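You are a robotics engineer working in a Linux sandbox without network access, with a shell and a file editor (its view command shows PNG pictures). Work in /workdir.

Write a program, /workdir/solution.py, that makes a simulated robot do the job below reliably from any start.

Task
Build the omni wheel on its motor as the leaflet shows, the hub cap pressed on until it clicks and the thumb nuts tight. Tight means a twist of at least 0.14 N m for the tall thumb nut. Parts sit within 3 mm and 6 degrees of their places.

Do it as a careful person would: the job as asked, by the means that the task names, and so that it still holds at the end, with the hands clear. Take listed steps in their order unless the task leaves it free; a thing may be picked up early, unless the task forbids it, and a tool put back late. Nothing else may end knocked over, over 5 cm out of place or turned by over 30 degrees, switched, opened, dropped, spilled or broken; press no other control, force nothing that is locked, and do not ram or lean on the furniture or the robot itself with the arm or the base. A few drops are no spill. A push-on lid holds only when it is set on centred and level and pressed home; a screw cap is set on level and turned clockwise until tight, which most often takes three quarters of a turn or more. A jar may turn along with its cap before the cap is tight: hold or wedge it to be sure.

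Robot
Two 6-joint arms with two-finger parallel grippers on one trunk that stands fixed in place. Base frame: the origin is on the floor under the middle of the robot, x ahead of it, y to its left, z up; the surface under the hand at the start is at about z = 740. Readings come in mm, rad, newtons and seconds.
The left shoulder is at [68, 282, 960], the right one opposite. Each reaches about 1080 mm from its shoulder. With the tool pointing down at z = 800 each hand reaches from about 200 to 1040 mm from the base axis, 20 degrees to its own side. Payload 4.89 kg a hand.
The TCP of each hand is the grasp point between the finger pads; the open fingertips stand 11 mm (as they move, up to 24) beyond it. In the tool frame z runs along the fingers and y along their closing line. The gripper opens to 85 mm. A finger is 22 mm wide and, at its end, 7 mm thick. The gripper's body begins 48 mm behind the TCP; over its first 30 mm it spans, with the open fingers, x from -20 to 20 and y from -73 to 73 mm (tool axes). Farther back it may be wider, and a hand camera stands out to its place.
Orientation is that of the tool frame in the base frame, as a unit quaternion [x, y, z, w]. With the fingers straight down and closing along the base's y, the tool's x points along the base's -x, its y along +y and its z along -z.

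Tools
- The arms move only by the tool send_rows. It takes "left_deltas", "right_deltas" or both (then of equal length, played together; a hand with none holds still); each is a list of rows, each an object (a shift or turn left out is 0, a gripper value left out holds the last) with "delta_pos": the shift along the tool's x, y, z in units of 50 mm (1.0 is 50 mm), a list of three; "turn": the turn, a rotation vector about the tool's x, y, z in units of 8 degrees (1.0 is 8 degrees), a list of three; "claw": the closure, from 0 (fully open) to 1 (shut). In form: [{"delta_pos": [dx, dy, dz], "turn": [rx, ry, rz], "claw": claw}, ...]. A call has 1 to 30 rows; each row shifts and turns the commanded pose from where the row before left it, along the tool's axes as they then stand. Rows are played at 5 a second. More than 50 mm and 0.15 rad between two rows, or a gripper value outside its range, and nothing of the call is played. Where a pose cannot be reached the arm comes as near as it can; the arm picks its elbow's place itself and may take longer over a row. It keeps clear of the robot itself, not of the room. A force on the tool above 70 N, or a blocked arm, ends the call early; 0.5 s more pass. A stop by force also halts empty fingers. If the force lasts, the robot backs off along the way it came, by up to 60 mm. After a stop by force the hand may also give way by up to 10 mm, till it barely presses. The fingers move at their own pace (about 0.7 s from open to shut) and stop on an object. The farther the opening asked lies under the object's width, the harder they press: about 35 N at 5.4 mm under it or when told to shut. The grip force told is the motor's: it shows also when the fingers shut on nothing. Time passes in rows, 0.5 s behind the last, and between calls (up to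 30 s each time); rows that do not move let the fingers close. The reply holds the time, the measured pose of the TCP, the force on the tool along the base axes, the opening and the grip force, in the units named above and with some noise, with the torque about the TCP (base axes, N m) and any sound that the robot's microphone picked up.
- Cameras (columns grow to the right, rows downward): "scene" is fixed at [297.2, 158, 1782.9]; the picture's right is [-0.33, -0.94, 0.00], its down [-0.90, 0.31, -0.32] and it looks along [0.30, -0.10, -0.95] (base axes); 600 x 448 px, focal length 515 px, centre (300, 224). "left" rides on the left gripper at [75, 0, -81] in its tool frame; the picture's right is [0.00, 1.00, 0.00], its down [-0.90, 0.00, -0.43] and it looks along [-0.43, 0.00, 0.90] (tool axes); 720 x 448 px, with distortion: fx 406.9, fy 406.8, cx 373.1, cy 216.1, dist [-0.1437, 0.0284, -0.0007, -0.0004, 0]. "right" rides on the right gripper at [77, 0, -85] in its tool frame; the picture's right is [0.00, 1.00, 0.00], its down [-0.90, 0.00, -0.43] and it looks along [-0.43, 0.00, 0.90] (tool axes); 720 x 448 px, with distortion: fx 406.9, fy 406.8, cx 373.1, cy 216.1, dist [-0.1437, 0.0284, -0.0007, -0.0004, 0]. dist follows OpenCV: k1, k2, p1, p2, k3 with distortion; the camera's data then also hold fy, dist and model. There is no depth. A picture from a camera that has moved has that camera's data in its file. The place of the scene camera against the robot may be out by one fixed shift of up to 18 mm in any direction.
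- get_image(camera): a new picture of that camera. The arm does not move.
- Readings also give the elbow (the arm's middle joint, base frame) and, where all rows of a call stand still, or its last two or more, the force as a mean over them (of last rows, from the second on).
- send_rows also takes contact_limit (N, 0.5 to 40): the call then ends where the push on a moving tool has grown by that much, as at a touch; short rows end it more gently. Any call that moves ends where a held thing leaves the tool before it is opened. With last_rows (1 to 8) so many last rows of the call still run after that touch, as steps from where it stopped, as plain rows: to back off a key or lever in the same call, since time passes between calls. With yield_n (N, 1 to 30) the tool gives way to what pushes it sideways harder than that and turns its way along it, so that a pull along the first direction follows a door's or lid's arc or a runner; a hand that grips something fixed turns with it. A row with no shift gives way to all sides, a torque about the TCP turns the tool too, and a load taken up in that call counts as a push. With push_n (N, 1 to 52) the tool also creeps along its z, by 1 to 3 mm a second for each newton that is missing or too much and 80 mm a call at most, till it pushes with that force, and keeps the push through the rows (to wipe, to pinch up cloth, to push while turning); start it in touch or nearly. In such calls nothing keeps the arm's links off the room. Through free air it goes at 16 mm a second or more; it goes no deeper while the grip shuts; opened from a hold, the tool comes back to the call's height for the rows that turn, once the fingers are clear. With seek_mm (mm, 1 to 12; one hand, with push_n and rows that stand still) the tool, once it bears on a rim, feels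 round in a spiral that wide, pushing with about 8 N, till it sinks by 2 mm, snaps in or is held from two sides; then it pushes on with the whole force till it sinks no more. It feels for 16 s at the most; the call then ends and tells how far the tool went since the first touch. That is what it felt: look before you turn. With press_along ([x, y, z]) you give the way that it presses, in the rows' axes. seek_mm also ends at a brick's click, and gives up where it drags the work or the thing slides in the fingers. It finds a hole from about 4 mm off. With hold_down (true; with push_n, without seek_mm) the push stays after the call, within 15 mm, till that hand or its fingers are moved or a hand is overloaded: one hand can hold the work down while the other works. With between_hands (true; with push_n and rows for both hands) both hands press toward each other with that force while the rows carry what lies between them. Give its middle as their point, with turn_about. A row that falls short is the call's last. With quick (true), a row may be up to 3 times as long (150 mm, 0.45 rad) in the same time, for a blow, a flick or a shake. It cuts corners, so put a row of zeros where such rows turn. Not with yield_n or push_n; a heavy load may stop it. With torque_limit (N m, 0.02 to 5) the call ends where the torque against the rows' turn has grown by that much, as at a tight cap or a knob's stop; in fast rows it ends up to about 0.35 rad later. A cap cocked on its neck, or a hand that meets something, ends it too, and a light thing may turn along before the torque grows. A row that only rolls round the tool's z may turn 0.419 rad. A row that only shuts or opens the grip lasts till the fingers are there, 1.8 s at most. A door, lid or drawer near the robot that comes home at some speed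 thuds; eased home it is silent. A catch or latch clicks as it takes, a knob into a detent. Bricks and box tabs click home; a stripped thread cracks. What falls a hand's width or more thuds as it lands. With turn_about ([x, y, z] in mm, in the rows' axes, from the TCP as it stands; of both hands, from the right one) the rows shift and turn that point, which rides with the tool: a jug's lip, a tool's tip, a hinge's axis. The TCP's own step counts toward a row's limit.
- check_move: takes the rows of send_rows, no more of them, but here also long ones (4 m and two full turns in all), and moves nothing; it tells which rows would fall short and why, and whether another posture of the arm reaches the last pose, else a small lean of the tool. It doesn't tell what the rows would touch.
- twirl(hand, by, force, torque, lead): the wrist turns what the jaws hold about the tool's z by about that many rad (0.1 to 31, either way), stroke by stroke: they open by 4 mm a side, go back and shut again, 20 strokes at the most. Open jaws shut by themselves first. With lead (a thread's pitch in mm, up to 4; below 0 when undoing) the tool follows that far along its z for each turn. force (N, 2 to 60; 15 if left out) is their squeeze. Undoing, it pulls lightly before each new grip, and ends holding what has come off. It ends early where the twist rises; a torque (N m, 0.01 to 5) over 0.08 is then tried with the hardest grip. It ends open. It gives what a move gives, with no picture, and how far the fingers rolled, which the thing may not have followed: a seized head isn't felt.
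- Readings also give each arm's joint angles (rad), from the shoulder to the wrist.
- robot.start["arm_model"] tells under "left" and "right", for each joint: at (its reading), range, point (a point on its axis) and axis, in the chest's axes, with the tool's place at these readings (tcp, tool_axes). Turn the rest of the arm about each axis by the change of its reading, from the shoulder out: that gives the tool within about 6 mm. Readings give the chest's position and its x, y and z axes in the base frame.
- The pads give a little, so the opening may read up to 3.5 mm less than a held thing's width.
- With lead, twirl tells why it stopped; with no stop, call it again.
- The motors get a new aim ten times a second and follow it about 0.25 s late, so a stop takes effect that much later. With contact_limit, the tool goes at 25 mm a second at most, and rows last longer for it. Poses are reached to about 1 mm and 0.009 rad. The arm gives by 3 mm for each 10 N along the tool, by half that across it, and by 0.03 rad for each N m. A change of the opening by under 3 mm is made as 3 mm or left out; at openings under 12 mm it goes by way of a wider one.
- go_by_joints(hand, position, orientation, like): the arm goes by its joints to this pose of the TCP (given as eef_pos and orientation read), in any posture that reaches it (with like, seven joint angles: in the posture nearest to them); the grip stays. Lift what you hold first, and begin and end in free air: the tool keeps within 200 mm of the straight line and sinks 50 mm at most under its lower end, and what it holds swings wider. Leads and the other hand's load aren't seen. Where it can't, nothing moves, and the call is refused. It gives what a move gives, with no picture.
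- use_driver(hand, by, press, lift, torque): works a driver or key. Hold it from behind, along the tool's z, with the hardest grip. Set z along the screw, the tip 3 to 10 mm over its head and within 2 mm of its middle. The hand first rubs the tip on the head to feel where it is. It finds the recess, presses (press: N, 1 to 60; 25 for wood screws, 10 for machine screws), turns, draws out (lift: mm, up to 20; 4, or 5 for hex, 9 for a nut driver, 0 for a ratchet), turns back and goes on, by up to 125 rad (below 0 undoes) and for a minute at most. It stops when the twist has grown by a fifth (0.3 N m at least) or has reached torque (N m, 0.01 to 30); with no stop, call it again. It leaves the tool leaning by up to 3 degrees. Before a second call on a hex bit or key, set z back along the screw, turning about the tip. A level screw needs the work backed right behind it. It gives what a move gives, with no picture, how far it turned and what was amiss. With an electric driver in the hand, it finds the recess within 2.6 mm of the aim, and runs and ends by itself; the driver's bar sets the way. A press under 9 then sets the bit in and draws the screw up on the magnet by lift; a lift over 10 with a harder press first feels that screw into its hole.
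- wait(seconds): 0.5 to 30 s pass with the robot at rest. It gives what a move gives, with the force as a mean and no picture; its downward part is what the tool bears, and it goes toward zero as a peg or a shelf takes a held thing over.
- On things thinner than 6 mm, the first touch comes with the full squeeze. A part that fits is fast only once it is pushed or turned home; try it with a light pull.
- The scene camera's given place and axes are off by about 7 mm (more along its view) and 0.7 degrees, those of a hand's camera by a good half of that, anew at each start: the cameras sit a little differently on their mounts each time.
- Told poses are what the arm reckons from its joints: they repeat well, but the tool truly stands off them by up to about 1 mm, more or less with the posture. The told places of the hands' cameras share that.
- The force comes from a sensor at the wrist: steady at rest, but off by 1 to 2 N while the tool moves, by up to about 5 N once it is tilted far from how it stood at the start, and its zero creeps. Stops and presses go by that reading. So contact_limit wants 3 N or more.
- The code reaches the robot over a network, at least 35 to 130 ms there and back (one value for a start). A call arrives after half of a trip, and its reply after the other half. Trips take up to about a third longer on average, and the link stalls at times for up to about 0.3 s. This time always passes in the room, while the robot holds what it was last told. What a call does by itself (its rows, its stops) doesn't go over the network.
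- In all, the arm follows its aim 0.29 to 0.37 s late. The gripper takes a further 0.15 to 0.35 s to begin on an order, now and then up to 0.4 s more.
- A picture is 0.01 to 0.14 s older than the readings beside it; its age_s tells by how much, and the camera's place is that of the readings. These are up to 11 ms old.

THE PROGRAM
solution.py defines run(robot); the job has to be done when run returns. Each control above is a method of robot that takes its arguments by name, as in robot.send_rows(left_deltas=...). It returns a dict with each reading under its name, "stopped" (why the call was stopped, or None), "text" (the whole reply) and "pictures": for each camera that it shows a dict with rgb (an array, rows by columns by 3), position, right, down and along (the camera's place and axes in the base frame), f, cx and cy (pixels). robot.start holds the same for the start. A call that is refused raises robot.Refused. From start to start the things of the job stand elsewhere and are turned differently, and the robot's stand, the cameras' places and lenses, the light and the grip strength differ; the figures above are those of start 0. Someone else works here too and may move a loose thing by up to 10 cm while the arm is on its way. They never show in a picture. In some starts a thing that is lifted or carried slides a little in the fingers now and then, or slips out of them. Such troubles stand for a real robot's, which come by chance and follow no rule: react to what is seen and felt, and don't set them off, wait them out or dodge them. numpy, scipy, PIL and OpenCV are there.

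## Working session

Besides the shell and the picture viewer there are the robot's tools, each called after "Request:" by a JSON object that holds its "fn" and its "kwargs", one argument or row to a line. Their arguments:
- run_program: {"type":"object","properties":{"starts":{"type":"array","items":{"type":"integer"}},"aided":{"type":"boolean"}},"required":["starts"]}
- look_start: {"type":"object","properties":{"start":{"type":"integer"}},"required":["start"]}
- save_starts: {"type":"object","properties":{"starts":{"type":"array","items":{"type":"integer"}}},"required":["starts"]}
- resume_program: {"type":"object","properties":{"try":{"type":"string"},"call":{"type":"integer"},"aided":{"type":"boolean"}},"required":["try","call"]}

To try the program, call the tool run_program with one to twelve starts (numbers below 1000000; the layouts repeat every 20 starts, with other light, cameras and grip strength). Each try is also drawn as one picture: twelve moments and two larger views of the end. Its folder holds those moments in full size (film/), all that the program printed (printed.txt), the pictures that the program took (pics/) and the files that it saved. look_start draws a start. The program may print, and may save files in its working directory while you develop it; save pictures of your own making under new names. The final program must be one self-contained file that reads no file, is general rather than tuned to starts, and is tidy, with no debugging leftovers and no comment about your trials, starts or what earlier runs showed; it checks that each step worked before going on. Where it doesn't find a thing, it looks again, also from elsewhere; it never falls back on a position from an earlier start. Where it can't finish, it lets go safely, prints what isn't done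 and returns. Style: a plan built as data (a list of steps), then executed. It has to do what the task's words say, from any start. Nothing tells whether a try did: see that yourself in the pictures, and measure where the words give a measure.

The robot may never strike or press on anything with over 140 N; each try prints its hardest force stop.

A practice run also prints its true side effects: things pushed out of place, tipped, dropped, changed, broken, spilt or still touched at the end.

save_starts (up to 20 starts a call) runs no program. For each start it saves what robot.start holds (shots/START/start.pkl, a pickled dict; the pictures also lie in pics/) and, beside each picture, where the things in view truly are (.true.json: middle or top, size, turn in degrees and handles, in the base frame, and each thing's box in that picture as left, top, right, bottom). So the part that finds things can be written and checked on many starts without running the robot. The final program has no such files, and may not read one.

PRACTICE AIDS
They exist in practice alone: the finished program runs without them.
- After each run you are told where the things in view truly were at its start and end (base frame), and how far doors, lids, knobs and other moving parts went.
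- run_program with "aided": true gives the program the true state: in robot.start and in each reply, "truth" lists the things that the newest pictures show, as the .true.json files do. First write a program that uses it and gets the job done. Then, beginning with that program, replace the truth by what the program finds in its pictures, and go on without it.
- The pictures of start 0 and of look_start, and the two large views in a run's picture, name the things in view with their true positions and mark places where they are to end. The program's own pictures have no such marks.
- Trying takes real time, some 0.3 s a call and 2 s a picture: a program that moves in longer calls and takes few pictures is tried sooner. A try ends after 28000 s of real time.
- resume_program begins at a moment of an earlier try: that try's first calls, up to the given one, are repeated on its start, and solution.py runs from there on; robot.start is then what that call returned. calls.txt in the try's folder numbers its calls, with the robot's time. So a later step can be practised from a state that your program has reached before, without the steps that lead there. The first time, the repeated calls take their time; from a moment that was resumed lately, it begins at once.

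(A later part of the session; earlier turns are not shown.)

Request:
{"fn": "run_program", "kwargs": {
  "starts": [40,42,44,45,54,58],
  "aided": true
}}

```text
start 40: the program ran to its end; ended at 1595 s after 568 calls; force stops 0; side effects: none; picture: runs/014_start40/film.png
truly, at the start (base frame, mm): wheel disc middle [720.0, 260.0, 753.0], turned -74.0 degrees; wheel disc middle [771.0, 60.0, 758.0], turned -170.0 degrees; wheel disc middle [793.0, -162.0, 750.0], turned 180.0 degrees; wheel roller middle [420.0, 277.0, 758.0], turned 124.0 degrees; wheel roller middle [452.0, 229.0, 758.0], turned 124.0 degrees; wheel roller middle [484.0, 182.0, 758.0], turned 124.0 degrees; wheel roller middle [490.0, 324.0, 758.0], turned 124.0 degrees; wheel roller middle [522.0, 277.0, 758.0], turned 124.0 degrees; wheel roller middle [554.0, 229.0, 758.0], turned 124.0 degrees; wheel roller middle [566.0, -119.0, 758.0], turned 87.0 degrees; wheel roller middle [564.0, -176.0, 758.0], turned 87.0 degrees; wheel roller middle [561.0, -233.0, 758.0], turned 87.0 degrees; wheel roller middle [650.0, -122.0, 758.0], turned 87.0 degrees; wheel roller middle [647.0, -179.0, 758.0], turned 87.0 degrees; wheel roller middle [645.0, -236.0, 758.0], turned 87.0 degrees; hub cap middle [776.0, -325.0, 747.0], turned 1.0 degrees
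truly, at the end (base frame, mm): wheel disc middle [605.0, 40.0, 799.0], turned -91.0 degrees; wheel disc middle [605.0, 40.0, 821.0], turned 149.0 degrees; wheel disc middle [605.0, 40.0, 841.0], turned 150.0 degrees; wheel roller middle [573.0, -14.0, 827.0], turned -121.0 degrees; wheel roller middle [575.0, 94.0, 827.0], turned 119.0 degrees; wheel roller middle [667.0, 40.0, 827.0], turned 179.0 degrees; wheel roller middle [636.0, -15.0, 827.0], turned 120.0 degrees; wheel roller middle [543.0, 41.0, 827.0], turned 179.0 degrees; wheel roller middle [637.0, 94.0, 827.0], turned -121.0 degrees; wheel roller middle [552.0, 9.0, 800.0], turned 29.0 degrees; wheel roller middle [606.0, 101.0, 800.0], turned 89.0 degrees; wheel roller middle [551.0, 71.0, 800.0], turned -31.0 degrees; hub cap middle [605.0, 40.0, 859.0], turned 31.0 degrees; tall thumb nut middle [640.0, 40.0, 859.0], turned -72.0 degrees; tall thumb nut middle [588.0, 70.0, 859.0], turned 147.0 degrees; tall thumb nut middle [588.0, 10.0, 859.0], turned -167.0 degrees
ews [ 503.53 -304.77  750.15    0.7    87.57  113.9 ] 113.19 [0.72 0.73] [0.73 0.47]
[c518 p96 t1319] route 33.03 grasp [ 495.73 -286.57  767.01  180.    -42.57  -66.81] place [ 574.18    1.57  884.07  179.99   45.   -149.75] lean 42.57 45.0
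[c523 p96 t1333] at grasp [ 0.28  0.64 -0.19] [-3.2 -2.  -2.6]
[c524 p96 t1335] gripped 20.9 37.9 [-2.9 -1.8 -2.2]
[c527 p97 t1343] in hand 0.84 [ 0.41 -0.22  0.67  0.19  0.24 -0.19] width 20.9
[c527 p97 t1343] wheel [-0.49 -0.5   0.01 -0.03 -0.04  0.19] 0.67
[c528 p97 t1345] settled [ 0.22  0.14 -0.07]
[c529 p97 t1346]    >> send_rows stopped in row 5 (right hand): touch
[c529 p97 t1346] down [0.56 0.52 0.4 ] [2.2 3.1 1.8]
[c534 p98 t1354] seated thumb nut True [ 0.06 -0.09  0.81] 0.1 0.87
[c534 p98 t1354] == next: tighten thumb nut 3
[c539 p98 t1368] at grasp [ 0.6  -0.39 -0.07] [ 1.3 -0.8 -1.6]
[c540 p98 t1432]    >> twirl fingers rolled: 18.85 | strokes: 7
[c540 p98 t1432] twirl None [ 1.2   0.39 -2.13] -151.7 31.7 -2.65
[c542 p98 t1495]    >> twirl fingers rolled: 15.708 | strokes: 6
[c542 p98 t1495] twirl None [ 1.1  -0.11 -1.83] -151.75 31.7 -2.65
[c545 p98 t1530]    >> twirl fingers rolled: 3.176 | strokes: 4 | stopped: the twist at the wrist rose to the torque asked for
[c545 p98 t1530] twirl the twist at the wrist rose to the torque asked for [1.   0.19 0.07] 6.83 31.7 0.12
[c549 p99 t1536] seated thumb nut True [ 0.08  0.07 -4.98] 0.12 0.88
[c549 p99 t1536] gap under 0.35 ['snap']
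[c549 p99 t1536] == next: check that thumb nut 1 is still tight
[c553 p99 t1545] at grasp [ 0.11  0.53 -0.07] [ 1.2 -1.2 -0.5]
[c554 p99 t1556]    >> twirl fingers rolled: 0.0 | strokes: 2 | stopped: the twist at the wrist rose to the torque asked for
[c554 p99 t1556] twirl the twist at the wrist rose to the torque asked for [-0.31  0.27  0.07] 27.86 31.7 0.48
[c558 p100 t1563] seated thumb nut True [ 0.1   0.06 -4.83] 0.2 0.84
[c558 p100 t1563] gap under 0.5 ['snap']
[c558 p100 t1563] == next: check that thumb nut 2 is still tight
[c562 p100 t1572] at grasp [0.12 0.13 0.03] [ 1.1 -1.  -0.8]
[c563 p100 t1584]    >> twirl fingers rolled: 0.017 | strokes: 2 | stopped: the twist at the wrist rose to the torque asked for
[c563 p100 t1584] twirl the twist at the wrist rose to the torque asked for [-0.12  0.17  0.07] 23.93 31.7 0.41
[c567 p101 t1590] seated thumb nut True [ 0.13  0.11 -4.82] 0.21 0.82
[c567 p101 t1590] gap under 0.51 ['snap']
[c567 p101 t1590] == next: take the hands away
[c568 p101 t1595] ALL DONE
real time 3256 cpu 74

start 42: the program ran to its end; ended at 639 s after 309 calls; force stops 0; side effects: none; picture: runs/014_start42/film.png
truly, at the start (base frame, mm): wheel disc middle [716.0, 354.0, 753.0], turned -61.0 degrees; wheel disc middle [739.0, 70.0, 758.0], turned -85.0 degrees; wheel disc middle [732.0, -129.0, 750.0], turned -87.0 degrees; wheel roller middle [495.0, 356.0, 758.0], turned 55.0 degrees; wheel roller middle [462.0, 309.0, 758.0], turned 55.0 degrees; wheel roller middle [429.0, 263.0, 758.0], turned 55.0 degrees; wheel roller middle [564.0, 307.0, 758.0], turned 55.0 degrees; wheel roller middle [531.0, 261.0, 758.0], turned 55.0 degrees; wheel roller middle [498.0, 214.0, 758.0], turned 55.0 degrees; wheel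 roller middle [512.0, -68.0, 758.0], turned 93.0 degrees; wheel roller middle [515.0, -125.0, 758.0], turned 93.0 degrees; wheel roller middle [519.0, -182.0, 758.0], turned 93.0 degrees; wheel roller middle [596.0, -64.0, 758.0], turned 93.0 degrees; wheel roller middle [599.0, -120.0, 758.0], turned 93.0 degrees; wheel roller middle [602.0, -177.0, 758.0], turned 93.0 degrees; hub cap middle [760.0, -303.0, 747.0], turned 75.0 degrees
truly, at the end (base frame, mm): wheel disc middle [555.0, 90.0, 799.0], turned -90.0 degrees; wheel disc middle [555.0, 90.0, 821.0], turned -89.0 degrees; wheel disc middle [732.0, -129.0, 750.0], turned -87.0 degrees; wheel roller middle [495.0, 356.0, 758.0], turned 55.0 degrees; wheel roller middle [462.0, 309.0, 758.0], turned 55.0 degrees; wheel roller middle [411.0, 274.0, 758.0], turned 55.0 degrees; wheel roller middle [564.0, 307.0, 758.0], turned 55.0 degrees; wheel roller middle [584.0, 145.0, 827.0], turned 61.0 degrees; wheel roller middle [609.0, 122.0, 800.0], turned -149.0 degrees; wheel roller middle [609.0, 60.0, 800.0], turned 151.0 degrees; wheel roller middle [502.0, 59.0, 800.0], turned 31.0 degrees; wheel roller middle [555.0, 152.0, 800.0], turned 91.0 degrees; wheel roller middle [616.0, 91.0, 827.0], turned 1.0 degrees; wheel roller middle [556.0, 28.0, 800.0], turned 91.0 degrees; wheel roller middle [501.0, 121.0, 800.0], turned -29.0 degrees; hub cap middle [760.0, -303.0, 747.0], turned 75.0 degrees
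 179.9     0.   -125.64] place [ 585.13  143.31  852.64 -179.96   -0.11 -119.78] lean 0.1 0.12
[c260 p54 t542] at grasp [ 0.14  0.03 -0.26] [-0.1  1.   0.3]
[c261 p54 t544] gripped 38.0 23.7 [0.  0.7 0.9]
[c264 p55 t548] in hand 0.7 [ 0.22  0.21 -0.08  0.01 -9.04 -0.04] width 38.0
[c264 p55 t548] wheel [ 0.45 -0.2  -0.02  0.01 -0.    0.9 ] 0.88
lay upper roller 2: the left arm fell short
[c265 p55 t550] !! TROUBLE lay upper roller 2 the left arm fell short
[c267 p55 t554]    >> send_rows stopped in row 11 (left hand): the held thing left the tool; the commanded pose is now the measured one
empty the hands: the roller slipped
[c267 p55 t554] !! TROUBLE empty the hands the roller slipped
[c272 p56 t562] examine roller [426.9  262.94 740.  ] True [(([414. , 273.3, 758.3]), 0.96), (([462.2, 308.7, 756.9]), 0.94), (([495.4, 355.5, 756.4]), 0.91)]
[c272 p56 t562] route 3.39 grasp [ 414.43  273.04  784.38  178.88    0.   -125.58] place [ 585.13  143.31  852.64 -179.96   -0.11 -119.78] lean 1.12 0.12
[c277 p56 t575] at grasp [ 0.95  0.14 -0.22] [0.1 0.9 0.2]
[c278 p56 t577] gripped 38.0 24.0 [-0.3  0.9  0.8]
[c281 p57 t581] in hand 0.74 [-0.58  0.    1.97  0.24  9.67 -0.24] width 38.0
[c281 p57 t581] wheel [ 0.55 -0.28 -0.03  0.01  0.    0.81] 0.89
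lay upper roller 2: the left arm fell short
[c282 p57 t583] !! TROUBLE lay upper roller 2 the left arm fell short
empty the hands: the left arm fell short
[c284 p57 t587] !! TROUBLE empty the hands the left arm fell short
[c287 p57 t594]    >> send_rows stopped in row 14 (left hand): touch
[c292 p58 t602] examine roller [413.15 273.58 757.68] True [(([412.1, 273.8, 757.2]), 0.99), (([461.5, 308.9, 757.9]), 0.94), (([495.3, 355.7, 756.5]), 0.84), (([466.5, 358. , 777.1]), 0.68)]
[c292 p58 t602] route 3.35 grasp [ 412.28  273.66  783.27  179.53    0.   -124.66] place [ 585.13  143.31  852.64 -179.96   -0.11 -119.78] lean 0.47 0.12
[c296 p58 t614] at grasp [0.5  0.16 0.07] [0.  0.7 0.1]
[c297 p58 t616] gripped 38.0 23.3 [0.  1.  0.2]
[c300 p59 t621] in hand 0.7 [ 0.15  0.05  0.26  0.09  0.1  -0.12] width 38.0
[c300 p59 t621] wheel [ 0.43 -0.33 -0.01  0.01  0.    0.75] 0.85
lay upper roller 2: the left arm fell short
[c301 p59 t623] !! TROUBLE lay upper roller 2 the left arm fell short
empty the hands: the left arm fell short
[c303 p59 t627] !! TROUBLE empty the hands the left arm fell short
[c306 p59 t633]    >> send_rows stopped in row 14 (left hand): touch
[c308 p59 t636] GAVE UP lay upper roller 2
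real time 1107 cpu 53

start 44: the program ran to its end; ended at 1621 s after 554 calls; force stops 0; side effects: none; picture: runs/014_start44/film.png
truly, at the start (base frame, mm): wheel disc middle [772.0, 294.0, 753.0], turned -94.0 degrees; wheel disc middle [882.0, 15.0, 758.0], turned -94.0 degrees; wheel disc middle [845.0, -218.0, 750.0], turned -96.0 degrees; wheel roller middle [563.0, 314.0, 758.0], turned 63.0 degrees; wheel roller middle [537.0, 264.0, 758.0], turned 63.0 degrees; wheel roller middle [511.0, 213.0, 758.0], turned 63.0 degrees; wheel roller middle [638.0, 275.0, 758.0], turned 63.0 degrees; wheel roller middle [611.0, 225.0, 758.0], turned 63.0 degrees; wheel roller middle [585.0, 174.0, 758.0], turned 63.0 degrees; wheel roller middle [621.0, -73.0, 758.0], turned 73.0 degrees; wheel roller middle [604.0, -127.0, 758.0], turned 73.0 degrees; wheel roller middle [588.0, -182.0, 758.0], turned 73.0 degrees; wheel roller middle [701.0, -97.0, 758.0], turned 73.0 degrees; wheel roller middle [685.0, -152.0, 758.0], turned 73.0 degrees; wheel roller middle [668.0, -206.0, 758.0], turned 73.0 degrees; hub cap middle [475.0, -133.0, 747.0], turned 119.0 degrees
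truly, at the end (base frame, mm): wheel disc middle [705.0, 40.0, 799.0], turned -90.0 degrees; wheel disc middle [705.0, 40.0, 821.0], turned -90.0 degrees; wheel disc middle [705.0, 40.0, 841.0], turned -90.0 degrees; wheel roller middle [737.0, -13.0, 827.0], turned -60.0 degrees; wheel roller middle [643.0, 40.0, 827.0], turned 0.0 degrees; wheel roller middle [736.0, 94.0, 827.0], turned 60.0 degrees; wheel roller middle [675.0, -13.0, 827.0], turned 60.0 degrees; wheel roller middle [674.0, 94.0, 827.0], turned -60.0 degrees; wheel roller middle [767.0, 41.0, 827.0], turned 0.0 degrees; wheel roller middle [705.0, 103.0, 800.0], turned 91.0 degrees; wheel roller middle [652.0, 9.0, 800.0], turned 30.0 degrees; wheel roller middle [651.0, 71.0, 800.0], turned -30.0 degrees; hub cap middle [705.0, 40.0, 859.0], turned 135.0 degrees; tall thumb nut middle [740.0, 40.0, 859.0], turned 163.0 degrees; tall thumb nut middle [688.0, 10.0, 859.0], turned -166.0 degrees; tall thumb nut middle [688.0, 70.0, 859.0], turned 98.0 degrees
[ 736.64 -379.49  750.33    0.41   87.06  -53.22] -53.64 [0.79 0.86] [0.82 0.37]
[c506 p88 t1338] route 33.19 grasp [ 748.29 -395.32  767.36  180.    -42.06  126.36] place [ 673.26    2.78  884.06  180.     45.   -149.74] lean 42.06 45.0
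[c510 p88 t1350] at grasp [-0.   -0.41  0.46] [-0.2 -0.6 -1.1]
[c511 p88 t1351] gripped 20.8 21.1 [-0.5 -0.7 -0.9]
[c514 p89 t1359] in hand 0.83 [ 0.33 -0.02  0.89 -0.03  0.48  0.03] width 20.8
[c514 p89 t1359] wheel [ 0.81  0.61  0.15 -0.03  0.    0.12] 0.86
[c515 p89 t1361] settled [ 0.03 -0.26  0.27]
[c516 p89 t1363]    >> send_rows stopped in row 5 (right hand): touch
[c516 p89 t1363] down [-0.33 -0.34  0.99] [-0.3 -1.  -0.8]
[c521 p90 t1370] seated thumb nut True [ 0.03 -0.07  1.41] 0.11 0.85
[c521 p90 t1370] == next: tighten thumb nut 3
[c526 p90 t1386] at grasp [-0.39  0.25 -0.45] [ 0.3 -0.5  0. ]
[c527 p90 t1452]    >> twirl fingers rolled: 18.85 | strokes: 7
[c527 p90 t1452] twirl None [-0.21 -0.75 -1.05] -149.85 31.5 -2.62
[c529 p90 t1516]    >> twirl fingers rolled: 15.708 | strokes: 6
[c529 p90 t1516] twirl None [-0.11 -0.45 -1.65] -149.97 31.5 -2.62
[c531 p90 t1552]    >> twirl fingers rolled: 3.159 | strokes: 4 | stopped: the twist at the wrist rose to the torque asked for
[c531 p90 t1552] twirl the twist at the wrist rose to the torque asked for [ 0.19 -0.45  0.35] 2.3 31.5 0.04
[c535 p91 t1558] seated thumb nut True [-0.03 -0.06 -5.04] 0.08 0.82
[c535 p91 t1558] gap under 0.3 ['snap']
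[c535 p91 t1558] == next: check that thumb nut 1 is still tight
[c539 p91 t1567] at grasp [-0.19  0.04 -0.15] [ 0.5 -0.5 -0.2]
[c540 p91 t1581]    >> twirl fingers rolled: 0.262 | strokes: 2 | stopped: the twist at the wrist rose to the torque asked for
[c540 p91 t1581] twirl the twist at the wrist rose to the torque asked for [ 0.49 -0.24  0.35] 12.74 31.9 0.22
[c544 p92 t1587] seated thumb nut True [-0.05 -0.06 -5.51] 0.06 0.85
[c544 p92 t1587] gap under -0.18 ['snap']
[c544 p92 t1587] == next: check that thumb nut 2 is still tight
[c548 p92 t1596] at grasp [-0.3   0.17  0.35] [ 0.5 -0.4 -0.4]
[c549 p92 t1610]    >> twirl fingers rolled: 0.0 | strokes: 2 | stopped: the twist at the wrist rose to the torque asked for
[c549 p92 t1610] twirl the twist at the wrist rose to the torque asked for [ 0.2  -0.27 -0.35] 13.5 31.9 0.23
[c553 p93 t1616] seated thumb nut True [-0.08 -0.1  -5.05] 0.11 0.81
[c553 p93 t1616] gap under 0.29 ['snap']
[c553 p93 t1616] == next: take the hands away
[c554 p93 t1621] ALL DONE
real time 3650 cpu 54

start 45: the program ran to its end; ended at 637 s after 324 calls; force stops 0; side effects: none; picture: runs/014_start45/film.png
truly, at the start (base frame, mm): wheel disc middle [788.0, 260.0, 753.0], turned -87.0 degrees; wheel disc middle [781.0, 35.0, 758.0], turned -99.0 degrees; wheel disc middle [779.0, -146.0, 750.0], turned -90.0 degrees; wheel roller middle [480.0, 299.0, 758.0], turned 120.0 degrees; wheel roller middle [509.0, 250.0, 758.0], turned 120.0 degrees; wheel roller middle [537.0, 200.0, 758.0], turned 120.0 degrees; wheel roller middle [553.0, 341.0, 758.0], turned 120.0 degrees; wheel roller middle [581.0, 291.0, 758.0], turned 120.0 degrees; wheel roller middle [610.0, 242.0, 758.0], turned 120.0 degrees; wheel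 roller middle [561.0, -118.0, 758.0], turned 89.0 degrees; wheel roller middle [560.0, -175.0, 758.0], turned 89.0 degrees; wheel roller middle [559.0, -232.0, 758.0], turned 89.0 degrees; wheel roller middle [645.0, -120.0, 758.0], turned 89.0 degrees; wheel roller middle [644.0, -177.0, 758.0], turned 89.0 degrees; wheel roller middle [643.0, -234.0, 758.0], turned 89.0 degrees; hub cap middle [454.0, -224.0, 747.0], turned -96.0 degrees
truly, at the end (base frame, mm): wheel disc middle [605.0, 40.0, 799.0], turned -91.0 degrees; wheel disc middle [605.0, 40.0, 821.0], turned -91.0 degrees; wheel disc middle [779.0, -146.0, 750.0], turned -90.0 degrees; wheel roller middle [480.0, 299.0, 758.0], turned 120.0 degrees; wheel roller middle [667.0, 38.0, 827.0], turned 179.0 degrees; wheel roller middle [537.0, 200.0, 758.0], turned 120.0 degrees; wheel roller middle [553.0, 341.0, 758.0], turned 120.0 degrees; wheel roller middle [581.0, 291.0, 758.0], turned 120.0 degrees; wheel roller middle [611.0, 242.0, 758.0], turned 119.0 degrees; wheel roller middle [659.0, 9.0, 800.0], turned -31.0 degrees; wheel roller middle [551.0, 10.0, 800.0], turned 29.0 degrees; wheel roller middle [606.0, 101.0, 800.0], turned -91.0 degrees; wheel roller middle [604.0, -22.0, 800.0], turned 89.0 degrees; wheel roller middle [552.0, 72.0, 800.0], turned -31.0 degrees; wheel roller middle [659.0, 70.0, 800.0], turned 30.0 degrees; hub cap middle [454.0, -224.0, 747.0], turned -96.0 degrees
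 [609.5  241.87 783.84 180.     0.   119.89] place [ 667.05   40.31  852.68 -179.88    0.03 -179.9 ] lean 0.0 0.12
[c273 p58 t534] at grasp [ 0.29  0.08 -0.36] [-0.5  0.2  0.4]
[c274 p58 t536] gripped 38.0 21.6 [-0.1  0.3  0.6]
[c277 p59 t542] in hand 0.93 [-0.03  0.02  0.08 -0.09  8.93  0.09] width 38.0
[c277 p59 t542] wheel [-0.13 -0.62 -0.06  0.01  0.   -0.23] 0.89
lay upper roller 1: the left arm fell short
[c278 p59 t543] !! TROUBLE lay upper roller 1 the left arm fell short
empty the hands: the left arm fell short
[c280 p59 t548] !! TROUBLE empty the hands the left arm fell short
[c283 p59 t554]    >> send_rows stopped in row 15 (left hand): touch
[c288 p60 t561] examine roller [609.25 241.73 757.78] True [(([580.9, 290.7, 757.3]), 0.96), (([536.4, 199.6, 757.8]), 0.93), (([552.5, 340.3, 756.9]), 0.93), (([610.1, 242.2, 757.8]), 0.87)]
[c288 p60 t561] route 1.93 grasp [610.14 242.2  783.84 180.     0.   119.75] place [ 667.05   40.31  852.68 -179.88    0.03 -179.9 ] lean 0.0 0.12
[c292 p60 t573] at grasp [0.24 0.32 0.24] [-0.5  0.6  0.6]
[c293 p60 t575] gripped 38.0 21.8 [-0.4  0.4  0.3]
[c296 p61 t580] in hand 0.99 [-0.31  0.1   0.05 -0.    0.01  0.  ] width 38.0
[c296 p61 t580] wheel [-0.26 -0.7   0.    0.01 -0.   -0.29] 0.86
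lay upper roller 1: the left arm fell short
[c297 p61 t581] !! TROUBLE lay upper roller 1 the left arm fell short
empty the hands: the left arm fell short
[c299 p61 t586] !! TROUBLE empty the hands the left arm fell short
[c302 p61 t592]    >> send_rows stopped in row 15 (left hand): touch
[c307 p62 t600] examine roller [609.98 241.86 757.9 ] True [(([581.1, 290.5, 756.9]), 0.99), (([536.5, 199.8, 758.9]), 0.98), (([610.4, 241.8, 757.8]), 0.93), (([552.2, 339.7, 758.3]), 0.93)]
[c307 p62 t600] route 1.92 grasp [ 610.41  241.77  783.84 -179.99    0.    119.92] place [ 667.05   40.31  852.68 -179.88    0.03 -179.9 ] lean 0.01 0.12
[c311 p62 t611] at grasp [0.21 0.09 0.24] [-0.9 -0.7  0.9]
[c312 p62 t612] gripped 38.0 22.1 [-0.8 -0.1  0.8]
[c315 p63 t617] in hand 0.96 [-0.17  0.32  0.19  0.04 -0.1  -0.06] width 38.0
[c315 p63 t617] wheel [-0.07 -0.74  0.02  0.01 -0.   -0.36] 0.89
lay upper roller 1: the left arm fell short
[c316 p63 t619] !! TROUBLE lay upper roller 1 the left arm fell short
empty the hands: the left arm fell short
[c318 p63 t624] !! TROUBLE empty the hands the left arm fell short
[c321 p63 t630]    >> send_rows stopped in row 15 (left hand): touch
[c323 p63 t633] GAVE UP lay upper roller 1
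real time 1131 cpu 55

start 54: the program ran to its end; ended at 1606 s after 519 calls; force stops 0; side effects: none; picture: runs/014_start54/film.png
truly, at the start (base frame, mm): wheel disc middle [779.0, 241.0, 753.0], turned -89.0 degrees; wheel disc middle [784.0, 56.0, 758.0], turned -91.0 degrees; wheel disc middle [780.0, -158.0, 750.0], turned 90.0 degrees; wheel roller middle [546.0, 313.0, 758.0], turned 103.0 degrees; wheel roller middle [559.0, 258.0, 758.0], turned 103.0 degrees; wheel roller middle [571.0, 202.0, 758.0], turned 103.0 degrees; wheel roller middle [628.0, 332.0, 758.0], turned 103.0 degrees; wheel roller middle [641.0, 276.0, 758.0], turned 103.0 degrees; wheel roller middle [653.0, 220.0, 758.0], turned 103.0 degrees; wheel roller middle [546.0, -140.0, 758.0], turned 91.0 degrees; wheel roller middle [547.0, -197.0, 758.0], turned 91.0 degrees; wheel roller middle [548.0, -254.0, 758.0], turned 91.0 degrees; wheel roller middle [630.0, -139.0, 758.0], turned 91.0 degrees; wheel roller middle [631.0, -196.0, 758.0], turned 91.0 degrees; wheel roller middle [632.0, -253.0, 758.0], turned 91.0 degrees; hub cap middle [652.0, -368.0, 747.0], turned -158.0 degrees
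truly, at the end (base frame, mm): wheel disc middle [605.0, 40.0, 799.0], turned -89.0 degrees; wheel disc middle [605.0, 40.0, 821.0], turned -89.0 degrees; wheel disc middle [605.0, 40.0, 841.0], turned 150.0 degrees; wheel roller middle [637.0, -14.0, 827.0], turned 121.0 degrees; wheel roller middle [543.0, 39.0, 827.0], turned -179.0 degrees; wheel roller middle [667.0, 41.0, 827.0], turned -179.0 degrees; wheel roller middle [575.0, -15.0, 827.0], turned -119.0 degrees; wheel roller middle [573.0, 93.0, 827.0], turned 121.0 degrees; wheel roller middle [635.0, 94.0, 827.0], turned -119.0 degrees; wheel roller middle [551.0, 70.0, 800.0], turned -29.0 degrees; wheel roller middle [552.0, 8.0, 800.0], turned 31.0 degrees; wheel roller middle [604.0, 102.0, 800.0], turned 91.0 degrees; hub cap middle [605.0, 40.0, 859.0], turned -127.0 degrees; tall thumb nut middle [587.0, 70.0, 859.0], turned -12.0 degrees; tall thumb nut middle [588.0, 10.0, 859.0], turned -101.0 degrees; tall thumb nut middle [640.0, 40.0, 859.0], turned 162.0 degrees
.38  749.67    0.49   87.3  -171.02] -171.5 [0.8  0.79] [0.79 0.47]
[c471 p98 t1322] route 32.17 grasp [ 505.09  -81.79  767.93 -180.     27.3  -171.5 ] place [ 587.5    -7.8   880.76 -179.99  -60.     90.06] lean 27.3 60.0
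[c476 p98 t1335] at grasp [ 0.46  0.03 -0.57] [ 0.  -1.   0.9]
[c477 p98 t1337] gripped 20.8 31.8 [ 0.1 -1.1  1.1]
[c480 p99 t1345] in hand 0.84 [-0.8  -0.21  0.04 -0.01  0.02 -0.02] width 20.8
[c480 p99 t1345] wheel [-0.06  1.11  0.05  0.01 -0.01  0.42] 0.95
[c481 p99 t1347] settled [-0.3  0.1 -0.3]
[c482 p99 t1349]    >> send_rows stopped in row 5 (left hand): touch
[c482 p99 t1349] down [-0.1  -0.41  0.6 ] [-1.  -1.2 -1.5]
[c487 p100 t1360] seated thumb nut True [0.05 0.   1.04] 0.13 0.86
[c487 p100 t1360] == next: tighten thumb nut 3
[c491 p100 t1369] at grasp [-0.25 -0.21 -0.08] [1.  0.1 0.9]
[c492 p100 t1435]    >> twirl fingers rolled: 18.85 | strokes: 7
[c492 p100 t1435] twirl None [ 0.25  0.01 -1.82] -151.91 31.7 -2.65
[c494 p100 t1499]    >> twirl fingers rolled: 15.708 | strokes: 6
[c494 p100 t1499] twirl None [-0.15  0.31 -1.52] -151.86 31.2 -2.65
[c496 p100 t1536]    >> twirl fingers rolled: 3.159 | strokes: 4 | stopped: the twist at the wrist rose to the torque asked for
[c496 p100 t1536] twirl the twist at the wrist rose to the torque asked for [-0.45 -0.59 -0.32] 12.41 31.7 0.22
[c500 p101 t1543] seated thumb nut True [-0.02 -0.04 -4.92] 0.11 0.86
[c500 p101 t1543] gap under 0.18 ['snap']
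[c500 p101 t1543] == next: check that thumb nut 1 is still tight
[c504 p101 t1553] at grasp [-0.79  0.17 -0.18] [ 1.  -0.8  1.7]
[c505 p101 t1566]    >> twirl fingers rolled: 0.0 | strokes: 2 | stopped: the twist at the wrist rose to the torque asked for
[c505 p101 t1566] twirl the twist at the wrist rose to the torque asked for [0.79 0.23 0.28] 27.12 31.7 0.47
[c509 p102 t1572] seated thumb nut True [ 0.08  0.06 -5.14] 0.14 0.87
[c509 p102 t1572] gap under -0.04 ['snap']
[c509 p102 t1572] == next: check that thumb nut 2 is still tight
[c513 p102 t1582] at grasp [-0.03  0.11  0.02] [ 1.  -0.7  1.6]
[c514 p102 t1594]    >> twirl fingers rolled: 0.0 | strokes: 2 | stopped: the twist at the wrist rose to the torque asked for
[c514 p102 t1594] twirl the twist at the wrist rose to the torque asked for [ 0.13 -0.31  0.18] 21.5 31.7 0.37
[c518 p103 t1601] seated thumb nut True [-0.15 -0.26 -5.14] 0.12 0.85
[c518 p103 t1601] gap under -0.04 ['snap']
[c518 p103 t1601] == next: take the hands away
[c519 p103 t1606] ALL DONE
real time 3533 cpu 94

start 58: the program ran to its end; ended at 1248 s after 584 calls; force stops 0; side effects: none; picture: runs/014_start58/film.png
truly, at the start (base frame, mm): wheel disc middle [682.0, 266.0, 753.0], turned -99.0 degrees; wheel disc middle [734.0, 64.0, 758.0], turned -88.0 degrees; wheel disc middle [727.0, -105.0, 750.0], turned -90.0 degrees; wheel roller middle [445.0, 336.0, 758.0], turned 75.0 degrees; wheel roller middle [429.0, 282.0, 758.0], turned 75.0 degrees; wheel roller middle [414.0, 227.0, 758.0], turned 75.0 degrees; wheel roller middle [526.0, 314.0, 758.0], turned 75.0 degrees; wheel roller middle [510.0, 259.0, 758.0], turned 75.0 degrees; wheel roller middle [495.0, 204.0, 758.0], turned 75.0 degrees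; wheel roller middle [516.0, -15.0, 758.0], turned 82.0 degrees; wheel roller middle [508.0, -71.0, 758.0], turned 82.0 degrees; wheel roller middle [501.0, -128.0, 758.0], turned 82.0 degrees; wheel roller middle [599.0, -26.0, 758.0], turned 82.0 degrees; wheel roller middle [592.0, -82.0, 758.0], turned 82.0 degrees; wheel roller middle [584.0, -139.0, 758.0], turned 82.0 degrees; hub cap middle [853.0, -160.0, 747.0], turned -151.0 degrees
truly, at the end (base frame, mm): wheel disc middle [555.0, 90.0, 799.0], turned -90.0 degrees; wheel disc middle [555.0, 90.0, 821.0], turned -90.0 degrees; wheel disc middle [727.0, -105.0, 750.0], turned -90.0 degrees; wheel roller middle [585.0, 36.0, 827.0], turned -60.0 degrees; wheel roller middle [494.0, 90.0, 827.0], turned 0.0 degrees; wheel roller middle [587.0, 143.0, 827.0], turned 60.0 degrees; wheel roller middle [524.0, 36.0, 827.0], turned 60.0 degrees; wheel roller middle [525.0, 143.0, 827.0], turned 120.0 degrees; wheel roller middle [502.0, 121.0, 800.0], turned 150.0 degrees; wheel roller middle [618.0, 89.0, 827.0], turned 180.0 degrees; wheel roller middle [556.0, 152.0, 800.0], turned 90.0 degrees; wheel roller middle [501.0, 60.0, 800.0], turned 30.0 degrees; hub cap middle [853.0, -160.0, 747.0], turned -151.0 degrees; tall thumb nut middle [630.0, -261.0, 750.0], turned -53.0 degrees; tall thumb nut middle [337.0, -152.0, 750.0], turned 2.0 degrees; tall thumb nut middle [671.0, -363.0, 750.0], turned -97.0 degrees
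591.,  17.]), 0.61), (([550.,  95.]), 0.56)]
[c537 p152 t1131] examine roller [677.29 150.83 757.8 ] False []
[c539 p153 t1135] examine roller [591.16  16.94 752.95] False [(([671.2, 156. , 752.9]), 0.57), (([481.4, 157.7, 752.9]), 0.56)]
[c541 p154 t1139] examine roller [671.25 156.01 752.95] False []
[c543 p155 t1144] sweep [555.04 219.27 739.96] [(([481.,  10.]), 0.74), (([513., -57.]), 0.68), (([598., -52.]), 0.67), (([516.,  77.]), 0.66), (([597.,  81.]), 0.55), (([560., 126.]), 0.53)]
[c545 p156 t1148] examine roller [481.04   9.61 752.95] False []
[c547 p157 t1151] examine roller [513.15 -57.21 752.95] False []
[c550 p158 t1160] examine roller [598.09 -51.92 757.8 ] False [(([554.3,  62.8, 757.8]), 0.58)]
[c552 p159 t1163] examine roller [554.31  62.83 757.8 ] False [(([683.3, 148.3, 757.8]), 0.67), (([497.6, 125.8, 757.8]), 0.59)]
[c554 p160 t1166] examine roller [497.64 125.82 757.8 ] False []
[c557 p161 t1178] sweep [685.22  89.45 739.95] [(([575.,  83.]), 0.64), (([586., 122.]), 0.55), (([517.,  -1.]), 0.54), (([434.,   4.]), 0.51), (([514., 143.]), 0.51)]
[c559 p162 t1184] examine roller [516.63  -0.59 752.95] False []
[c561 p163 t1186] examine roller [434.37   3.64 757.8 ] False []
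[c563 p164 t1190] sweep [430. 240. 740.] [(([575., 120.]), 0.71), (([533., 105.]), 0.7)]
[c565 p165 t1194] sweep [720. 240. 740.] [(([590., -26.]), 0.71), (([579., 115.]), 0.53)]
[c567 p166 t1198] examine roller [589.8  -25.68 752.95] False [(([689.2, 118.3, 752.9]), 0.59)]
[c569 p167 t1201] examine roller [689.15 118.34 752.95] False []
[c571 p168 t1206] sweep [430. 510. 740.] []
[c573 p169 t1209] sweep [720. 510. 740.] []
[c577 p171 t1217] examine roller [555.22  89.27 785.46] True [(([504.9,  75.7, 760. ]), 0.69), (([535.1, 132.4, 758.8]), 0.67), (([607.6,   9.5, 791.7]), 0.63), (([545.4, 131.9, 752.9]), 0.57), (([564.3, 149.7, 876.2]), 0.55)]
[c579 p172 t1228] examine roller [545.41 131.85 752.95] True [(([563.7, 158. , 860.3]), 0.78), (([638.2, 126.2, 762.6]), 0.7), (([664.6,  67.1, 791. ]), 0.65), (([598.1, 104.4, 860.7]), 0.62), (([503.5,  67.1, 780.5]), 0.59), (([593.6, 116.6, 858.5]), 0.57)]
[c581 p173 t1235] two views [565.07 145.75 859.17 -17.94  87.46  44.44] 62.4 [0.16 0.27] [0.23 0.22]
[c583 p174 t1237] examine roller [563.74 157.97 860.29] True [(([531.4, 119.5, 770.9]), 0.74)]
lay upper roller 6: no roller to be had
[c583 p174 t1237] !! TROUBLE lay upper roller 6 no roller to be had
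[c583 p174 t1237] GAVE UP lay upper roller 6
real time 1889 cpu 178
```

```bash
cd /workdir; for s in 40 42 44 45 54 58; do echo == $s; grep -n "TROUBLE\|GAVE\|ALL DONE\|relay to\|heard\|seated.*False" runs/014_start$s/printed.txt | cut -c1-220 | head -24; done
```

```text
== 40
67:[c140 p29 t290] seated roller False [-0.17 -0.   -0.81] 1.71 0.59
68:[c142 p30 t293] seated roller False [-0.03 -0.01 -0.43] 1.77 0.52
70:[c142 p30 t293] !! TROUBLE lay lower roller 5 the roller does not sit right
194:[c351 p64 t685] !! TROUBLE lay the blue disc the fingers did not get hold of the blue disc
215:[c400 p71 t775]    >> send_rows heard: snap | stopped in row 19 (left hand): touch
309:[c568 p101 t1595] ALL DONE
== 42
114:[c217 p42 t451] seated roller False [ 0.13 -0.07  0.22] 1.71 0.55
115:[c219 p43 t454] seated roller False [ 0.12 -0.07 -0.13] 1.32 0.4
117:[c219 p43 t454] !! TROUBLE lay upper roller 2 the roller does not sit right
118:[c221 p44 t456] seated roller False [ 0.09 -0.06  0.05] 1.17 0.54
119:[c223 p45 t459] seated roller False [ 0.18 -0.11 -0.12] 1.64 0.49
133:[c246 p53 t511] !! TROUBLE lay upper roller 2 the left arm fell short
135:[c248 p53 t515] !! TROUBLE empty the hands the left arm fell short
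144:[c265 p55 t550] !! TROUBLE lay upper roller 2 the left arm fell short
147:[c267 p55 t554] !! TROUBLE empty the hands the roller slipped
155:[c282 p57 t583] !! TROUBLE lay upper roller 2 the left arm fell short
157:[c284 p57 t587] !! TROUBLE empty the hands the left arm fell short
166:[c301 p59 t623] !! TROUBLE lay upper roller 2 the left arm fell short
168:[c303 p59 t627] !! TROUBLE empty the hands the left arm fell short
170:[c308 p59 t636] GAVE UP lay upper roller 2
== 44
14:[c35 p12 t94] !! TROUBLE lay the green disc the green disc slipped
20:[c45 p13 t112] !! TROUBLE lay the green disc the fingers did not get hold of the green disc
95:[c183 p33 t375] !! TROUBLE lay lower roller 5 the roller slipped
190:[c359 p61 t722] seated roller False [ 0.17  0.09 -1.03] 2.53 0.56
191:[c361 p62 t725] seated roller False [ 0.07  0.05 -0.45] 1.0 0.51
193:[c361 p62 t725] !! TROUBLE lay upper roller 6 the roller does not sit right
196:[c365 p64 t731] seated roller False [ 0.04  0.12 -1.31] 1.41 0.52
201:[c365 p64 t731] seated roller False [ 0.02  0.04 -1.19] 0.41 0.6
223:[c415 p72 t832]    >> send_rows heard: snap | stopped in row 20 (left hand): touch
308:[c554 p93 t1621] ALL DONE
== 45
122:[c226 p44 t442] seated roller False [-0.01 -0.03 -1.37] 0.75 0.47
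123:[c228 p45 t444] seated roller False [ 0.01 -0.17 -0.39] 1.55 0.47
125:[c228 p45 t444] !! TROUBLE lay upper roller 1 the roller does not sit right
126:[c230 p46 t447] seated roller False [ 0.02 -0.24 -1.33] 2.99 0.58
127:[c232 p47 t450] seated roller False [ 0.01 -0.16 -0.48] 1.74 0.41
134:[c246 p54 t476] relay to [414. 159. 740.] [2, 2, 1, 1, 2, 3, 2, 2, 1, 1, 2, 3, 2, 2, 1, 1, 2, 3, 2, 2, 1, 1, 2, 3]
135:[c247 p55 t476] relay to [448. -57. 740.] [2, 3, 2, 1, 1, 1, 2, 3, 2, 1, 1, 1, 2, 3, 2, 1, 1, 1, 2, 3, 2, 1, 1, 1]
143:[c259 p57 t505] !! TROUBLE lay upper roller 1 the left arm fell short
145:[c261 p57 t509] !! TROUBLE empty the hands the left arm fell short
154:[c278 p59 t543] !! TROUBLE lay upper roller 1 the left arm fell short
156:[c280 p59 t548] !! TROUBLE empty the hands the left arm fell short
165:[c297 p61 t581] !! TROUBLE lay upper roller 1 the left arm fell short
167:[c299 p61 t586] !! TROUBLE empty the hands the left arm fell short
176:[c316 p63 t619] !! TROUBLE lay upper roller 1 the left arm fell short
178:[c318 p63 t624] !! TROUBLE empty the hands the left arm fell short
180:[c323 p63 t633] GAVE UP lay upper roller 1
== 54
113:[c221 p42 t462] seated roller False [ 0.13 -0.03 -0.55] 2.83 0.59
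114:[c223 p43 t465] seated roller False [ 0.16 -0.08 -0.01] 1.83 0.51
116:[c223 p43 t465] !! TROUBLE lay upper roller 2 the roller does not sit right
163:[c302 p60 t629] seated roller False [ 0.03  0.17 -0.5 ] 2.31 0.54
167:[c302 p60 t629] seated roller False [0.09 0.07 1.11] 1.27 0.56
181:[c329 p67 t683] relay to [ 417. -105.  740.] [0, None, None, None, None, None, None, None, None, None, None, None, None, None]
182:[c330 p68 t683] relay to [425. 166. 740.] [0, None, None, None, None, None, None, None, None, None, None, None, None, None]
184:[c335 p71 t704] relay to [ 417. -105.  740.] [0, None, None, None, None, None, None, None, None, None, None, None, None, None]
185:[c336 p72 t704] relay to [425. 166. 740.] [0, None, None, None, None, None, None, None, None, None, None, None, None, None]
199:[c367 p78 t779]    >> send_rows heard: snap | stopped in row 19 (left hand): touch
232:[c420 p87 t1050] !! TROUBLE set thumb nut 2 on the fingers did not get hold of the thumb nut
293:[c519 p103 t1606] ALL DONE
== 58
130:[c248 p44 t479] !! TROUBLE lay upper roller 3 the roller slipped
177:[c331 p57 t634] seated roller False [-0.04 -0.03 -1.16] 0.7 0.48
178:[c333 p58 t636] seated roller False [-0.13 -0.07 -0.19] 1.73 0.39
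180:[c333 p58 t636] !! TROUBLE lay upper roller 6 the roller does not sit right
181:[c335 p59 t639] seated roller False [-0.05 -0.04 -0.58] 1.07 0.52
182:[c337 p60 t642] seated roller False [-0.12 -0.07 -0.17] 1.42 0.39
200:[c374 p77 t739] !! TROUBLE lay upper roller 6 the left hand cannot look there
231:[c441 p108 t898] !! TROUBLE lay upper roller 6 no roller to be had
264:[c512 p141 t1068] !! TROUBLE lay upper roller 6 no roller to be had
297:[c583 p174 t1237] !! TROUBLE lay upper roller 6 no roller to be had
298:[c583 p174 t1237] GAVE UP lay upper roller 6
```

```bash
cd /workdir && grep -n -A22 "next: lay upper roller 1" runs/014_start45/printed.txt | cut -c1-260; echo; grep -n -A34 "next: lay upper roller 2" runs/014_start42/printed.txt | cut -c1-260; echo; grep -n -A26 "next: lay upper roller 6" runs/014_start58/printed.txt | cut -c1-260
```

```text
112:[c201 p40 t400] == next: lay upper roller 1
113-[c203 p41 t403] examine roller [538. 198. 740.] False [(([479. , 298. , 757.8]), 0.98), (([580.3, 290.9, 757.8]), 0.96), (([551.9, 340.2, 757.8]), 0.94), (([507.5, 248.8, 757.8]), 0.91), (([608.8, 241.5, 757.8]), 0.89)]
114-[c205 p42 t406] examine roller [507.46 248.84 757.79] False [(([536.1, 199.8, 757.8]), 0.97), (([552.1, 340.3, 757.8]), 0.94), (([580.6, 291. , 757.8]), 0.94), (([479.3, 298.2, 757.8]), 0.92), (([507.7, 248.9, 757.8]), 0.9), (([609. , 241.8, 757.8]), 0.9)]
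115-[c205 p42 t406] route 1.9 grasp [ 507.74  248.91  783.84 -180.      0.    120.62] place [ 667.05   40.31  852.68 -179.88    0.03 -179.9 ] lean 0.0 0.12
116-[c209 p42 t416] at grasp [0.04 0.23 0.34] [-0.6 -0.5  1. ]
117-[c210 p42 t418] gripped 38.4 21.9 [-0.3 -0.4  1.1]
118-[c213 p43 t422] in hand 1.0 [-0.68  0.14  0.97 -0.12 -0.08  0.17] width 38.4
119-[c213 p43 t422] wheel [-0.16 -0.45 -0.06  0.    0.    0.02] 0.87
120-[c220 p43 t431] settled [ 0.35 -0.66 -0.24]
121-[c221 p43 t435] down [-0.15 -0.46  0.54] [0.1 0.7 3. ]
122-[c226 p44 t442] seated roller False [-0.01 -0.03 -1.37] 0.75 0.47
123-[c228 p45 t444] seated roller False [ 0.01 -0.17 -0.39] 1.55 0.47
124-lay upper roller 1: the roller does not sit right
125-[c228 p45 t444] !! TROUBLE lay upper roller 1 the roller does not sit right
126-[c230 p46 t447] seated roller False [ 0.02 -0.24 -1.33] 2.99 0.58
127-[c232 p47 t450] seated roller False [ 0.01 -0.16 -0.48] 1.74 0.41
128-[c234 p48 t453] examine roller [667.06  40.26 826.64] True [(([663.2,  40.6, 833.2]), 0.73)]
129-[c236 p49 t458] two views [ 666.76   42.69  826.24 -175.59   85.17  -86.29] 89.28 [0.45 0.43] [0.44 0.44]
130-[c238 p50 t460] examine roller [663.19  40.61 833.2 ] True [(([668.9,  38.9, 821.5]), 0.71)]
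131-[c240 p51 t465] two views [ 666.72   39.5   826.14 -175.32   84.81  -87.43] 87.86 [0.67 0.43] [0.55 0.55]
132-[c242 p52 t467] examine roller [668.9   38.88 821.53] True [(([667.9,  38.6, 823.4]), 0.86)]
133-[c244 p53 t472] two views [666.36  39.29 826.69   2.56  89.47  93.06] 90.5 [0.77 0.59] [0.68 0.67]
134-[c246 p54 t476] relay to [414. 159. 740.] [2, 2, 1, 1, 2, 3, 2, 2, 1, 1, 2, 3, 2, 2, 1, 1, 2, 3, 2, 2, 1, 1, 2, 3]

105:[c199 p39 t413] == next: lay upper roller 2
106-[c202 p40 t422] examine roller [530. 258. 740.] False [(([461.6, 308.1, 757.8]), 0.94), (([429.2, 261.6, 757.8]), 0.93), (([494.2, 354.5, 757.8]), 0.89), (([530.5, 259.9, 757.8]), 0.86), (([566. , 306.8, 753. ]), 0.75)]
107-[c202 p40 t422] route 3.33 grasp [ 530.49  259.9   783.84  179.91    0.   -125.3 ] place [ 585.13  143.31  852.64 -179.96   -0.11 -119.78] lean 0.09 0.12
108-[c206 p40 t432] at grasp [-0.29 -0.2  -0.56] [0.1 0.8 0.3]
109-[c207 p40 t434] gripped 38.0 24.2 [0.1 0.1 0.8]
110-[c210 p41 t438] in hand 0.99 [-0.58  0.12  0.62  0.06  0.1  -0.1 ] width 38.0
111-[c210 p41 t438] wheel [ 0.48 -0.   -0.05  0.01  0.    0.11] 0.87
112-[c211 p41 t440] settled [-0.29  0.13 -0.28]
113-[c212 p41 t444] down [0.33 0.41 0.68] [-0.4  0.3  1.7]
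114-[c217 p42 t451] seated roller False [ 0.13 -0.07  0.22] 1.71 0.55
115-[c219 p43 t454] seated roller False [ 0.12 -0.07 -0.13] 1.32 0.4
116-lay upper roller 2: the roller does not sit right
117-[c219 p43 t454] !! TROUBLE lay upper roller 2 the roller does not sit right
118-[c221 p44 t456] seated roller False [ 0.09 -0.06  0.05] 1.17 0.54
119-[c223 p45 t459] seated roller False [ 0.18 -0.11 -0.12] 1.64 0.49
120-[c225 p46 t464] examine roller [585.12 143.26 826.6 ] True [(([551.4, 283.3, 814.5]), 0.87), (([590.6, 140.4, 816.2]), 0.78), (([661.8,  60.4, 752.9]), 0.68)]
121-[c227 p47 t472] two views [589.12 141.33 820.43 177.11  67.98 -33.02] 150.1 [0.8  0.49] [0.65 0.64]
122-[c229 p48 t475] examine roller [590.6  140.38 816.17] True [(([546.2, 263.1, 833.1]), 0.73), (([579.4, 145.5, 836. ]), 0.7)]
123-[c231 p49 t481] two views [ 582.84  144.29  828.5  -175.09   89.07  155.82] -29.09 [0.47 0.7 ] [0.58 0.58]
124-[c233 p50 t484] examine roller [579.4  145.54 836.  ] True [(([554.7, 280.5, 807.7]), 0.78), (([579., 146., 837.]), 0.71)]
125-[c235 p51 t490] two views [583.44 144.19 827.67   0.89  89.86 -28.27] -29.16 [0.48 0.59] [0.53 0.53]
126-[c237 p52 t493] examine roller [426. 260. 740.] False [(([428.9, 261.9, 757.8]), 0.95), (([494.2, 355.1, 757.8]), 0.94), (([461.6, 308.6, 757.8]), 0.93)]
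127-[c237 p52 t493] route 3.36 grasp [ 429.02  261.83  783.84  179.81    0.   -125.23] place [ 585.13  143.31  852.64 -179.96   -0.11 -119.78] lean 0.19 0.12
128-[c241 p52 t503] at grasp [ 0.54 -0.07 -0.36] [0.3 0.8 0.4]
129-[c242 p52 t505] gripped 38.0 23.9 [0.4 1.1 0.4]
130-[c245 p53 t509] in hand 0.75 [-0.67  0.02  0.19  0.05 -0.04 -0.08] width 38.0
131-[c245 p53 t509] wheel [ 0.77  0.21 -0.02  0.01  0.    0.26] 0.86
132-lay upper roller 2: the left arm fell short
133-[c246 p53 t511] !! TROUBLE lay upper roller 2 the left arm fell short
134-empty the hands: the left arm fell short
135-[c248 p53 t515] !! TROUBLE empty the hands the left arm fell short
136-[c251 p53 t522]    >> send_rows stopped in row 15 (left hand): touch
137-[c256 p54 t530] examine roller [428.84 262.48 757.96] True [(([428.5, 262.4, 757.8]), 0.96), (([462.3, 308.7, 756.8]), 0.95), (([494.9, 355.5, 757. ]), 0.92), (([575.8, 310.5, 756.9]), 0.78), (([462.1, 353.7, 787.4]), 0.62)]
138-[c256 p54 t530] route 3.34 grasp [ 428.52  262.33  783.84  179.9     0.   -125.64] place [ 585.13  143.31  852.64 -179.96   -0.11 -119.78] lean 0.1 0.12
139-[c260 p54 t542] at grasp [ 0.14  0.03 -0.26] [-0.1  1.   0.3]

167:[c312 p54 t597] == next: lay upper roller 6
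168-[c314 p55 t601] examine roller [440. 335. 740.] False [(([445. , 335.7, 757.8]), 0.94)]
169-[c314 p55 t601] route 2.6 grasp [ 445.1   335.64  783.85  179.82    0.   -105.03] place [ 586.61   35.64  852.91 -179.98    0.07  119.89] lean 0.18 0.08
170-[c319 p55 t611] at grasp [-0.33 -0.12  0.35] [ 0.7 -0.2  0.2]
171-[c320 p55 t613] gripped 38.1 28.6 [1.1 0.5 0.3]
172-[c323 p56 t620] in hand 0.96 [ 0.09  0.07  0.31  0.19  9.41 -0.25] width 38.1
173-[c323 p56 t620] wheel [-0.18 -0.17  0.02 -0.   -0.   -0.16] 0.86
174-[c325 p56 t623] settled [ 0.08  0.08 -0.34]
175-[c326 p56 t627]    >> send_rows stopped in row 18 (left hand): touch
176-[c326 p56 t627] down [-0.07 -0.09  0.24] [0.4 0.  1. ]
177-[c331 p57 t634] seated roller False [-0.04 -0.03 -1.16] 0.7 0.48
178-[c333 p58 t636] seated roller False [-0.13 -0.07 -0.19] 1.73 0.39
179-lay upper roller 6: the roller does not sit right
180-[c333 p58 t636] !! TROUBLE lay upper roller 6 the roller does not sit right
181-[c335 p59 t639] seated roller False [-0.05 -0.04 -0.58] 1.07 0.52
182-[c337 p60 t642] seated roller False [-0.12 -0.07 -0.17] 1.42 0.39
183-[c339 p61 t645] examine roller [586.62  35.61 826.87] True [(([588. ,  34. , 822.1]), 0.78), (([542.3, 161.7, 769.2]), 0.7)]
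184-[c341 p62 t658] two views [ 585.83   35.59  827.03  -11.83   89.62 -161.93] -150.1 [0.67 0.53] [0.59 0.6 ]
185-[c343 p63 t660] examine roller [587.96  34.01 822.08] True [(([584.8,  35.7, 828.5]), 0.77), (([517.7,  19.7, 776.5]), 0.75)]
186-[c345 p64 t669] two views [585.7   35.17 826.83  10.73  89.16  41.05] 30.32 [0.71 0.44] [0.58 0.57]
187-[c347 p65 t672] examine roller [584.85  35.73 828.52] True [(([585.7,  35.3, 826.8]), 0.71)]
188-[c349 p66 t681] two views [ 585.74   35.48  827.02  169.47   89.29 -161.22] 29.31 [0.75 0.54] [0.65 0.65]
189-[c353 p68 t689] sweep [ 430. -300.  740.] []
190-[c355 p69 t693] sweep [ 720. -300.  740.] []
191-[c357 p70 t697] sweep [430. -30. 740.] [(([582.,  48.]), 0.72), (([524.,  72.]), 0.53)]
192-[c359 p71 t701] sweep [720. -30. 740.] [(([590., 193.]), 0.6), (([581.,  47.]), 0.58), (([627., 126.]), 0.53)]
193-[c362 p72 t710] examine roller [589.95 192.7  752.95] False []
```

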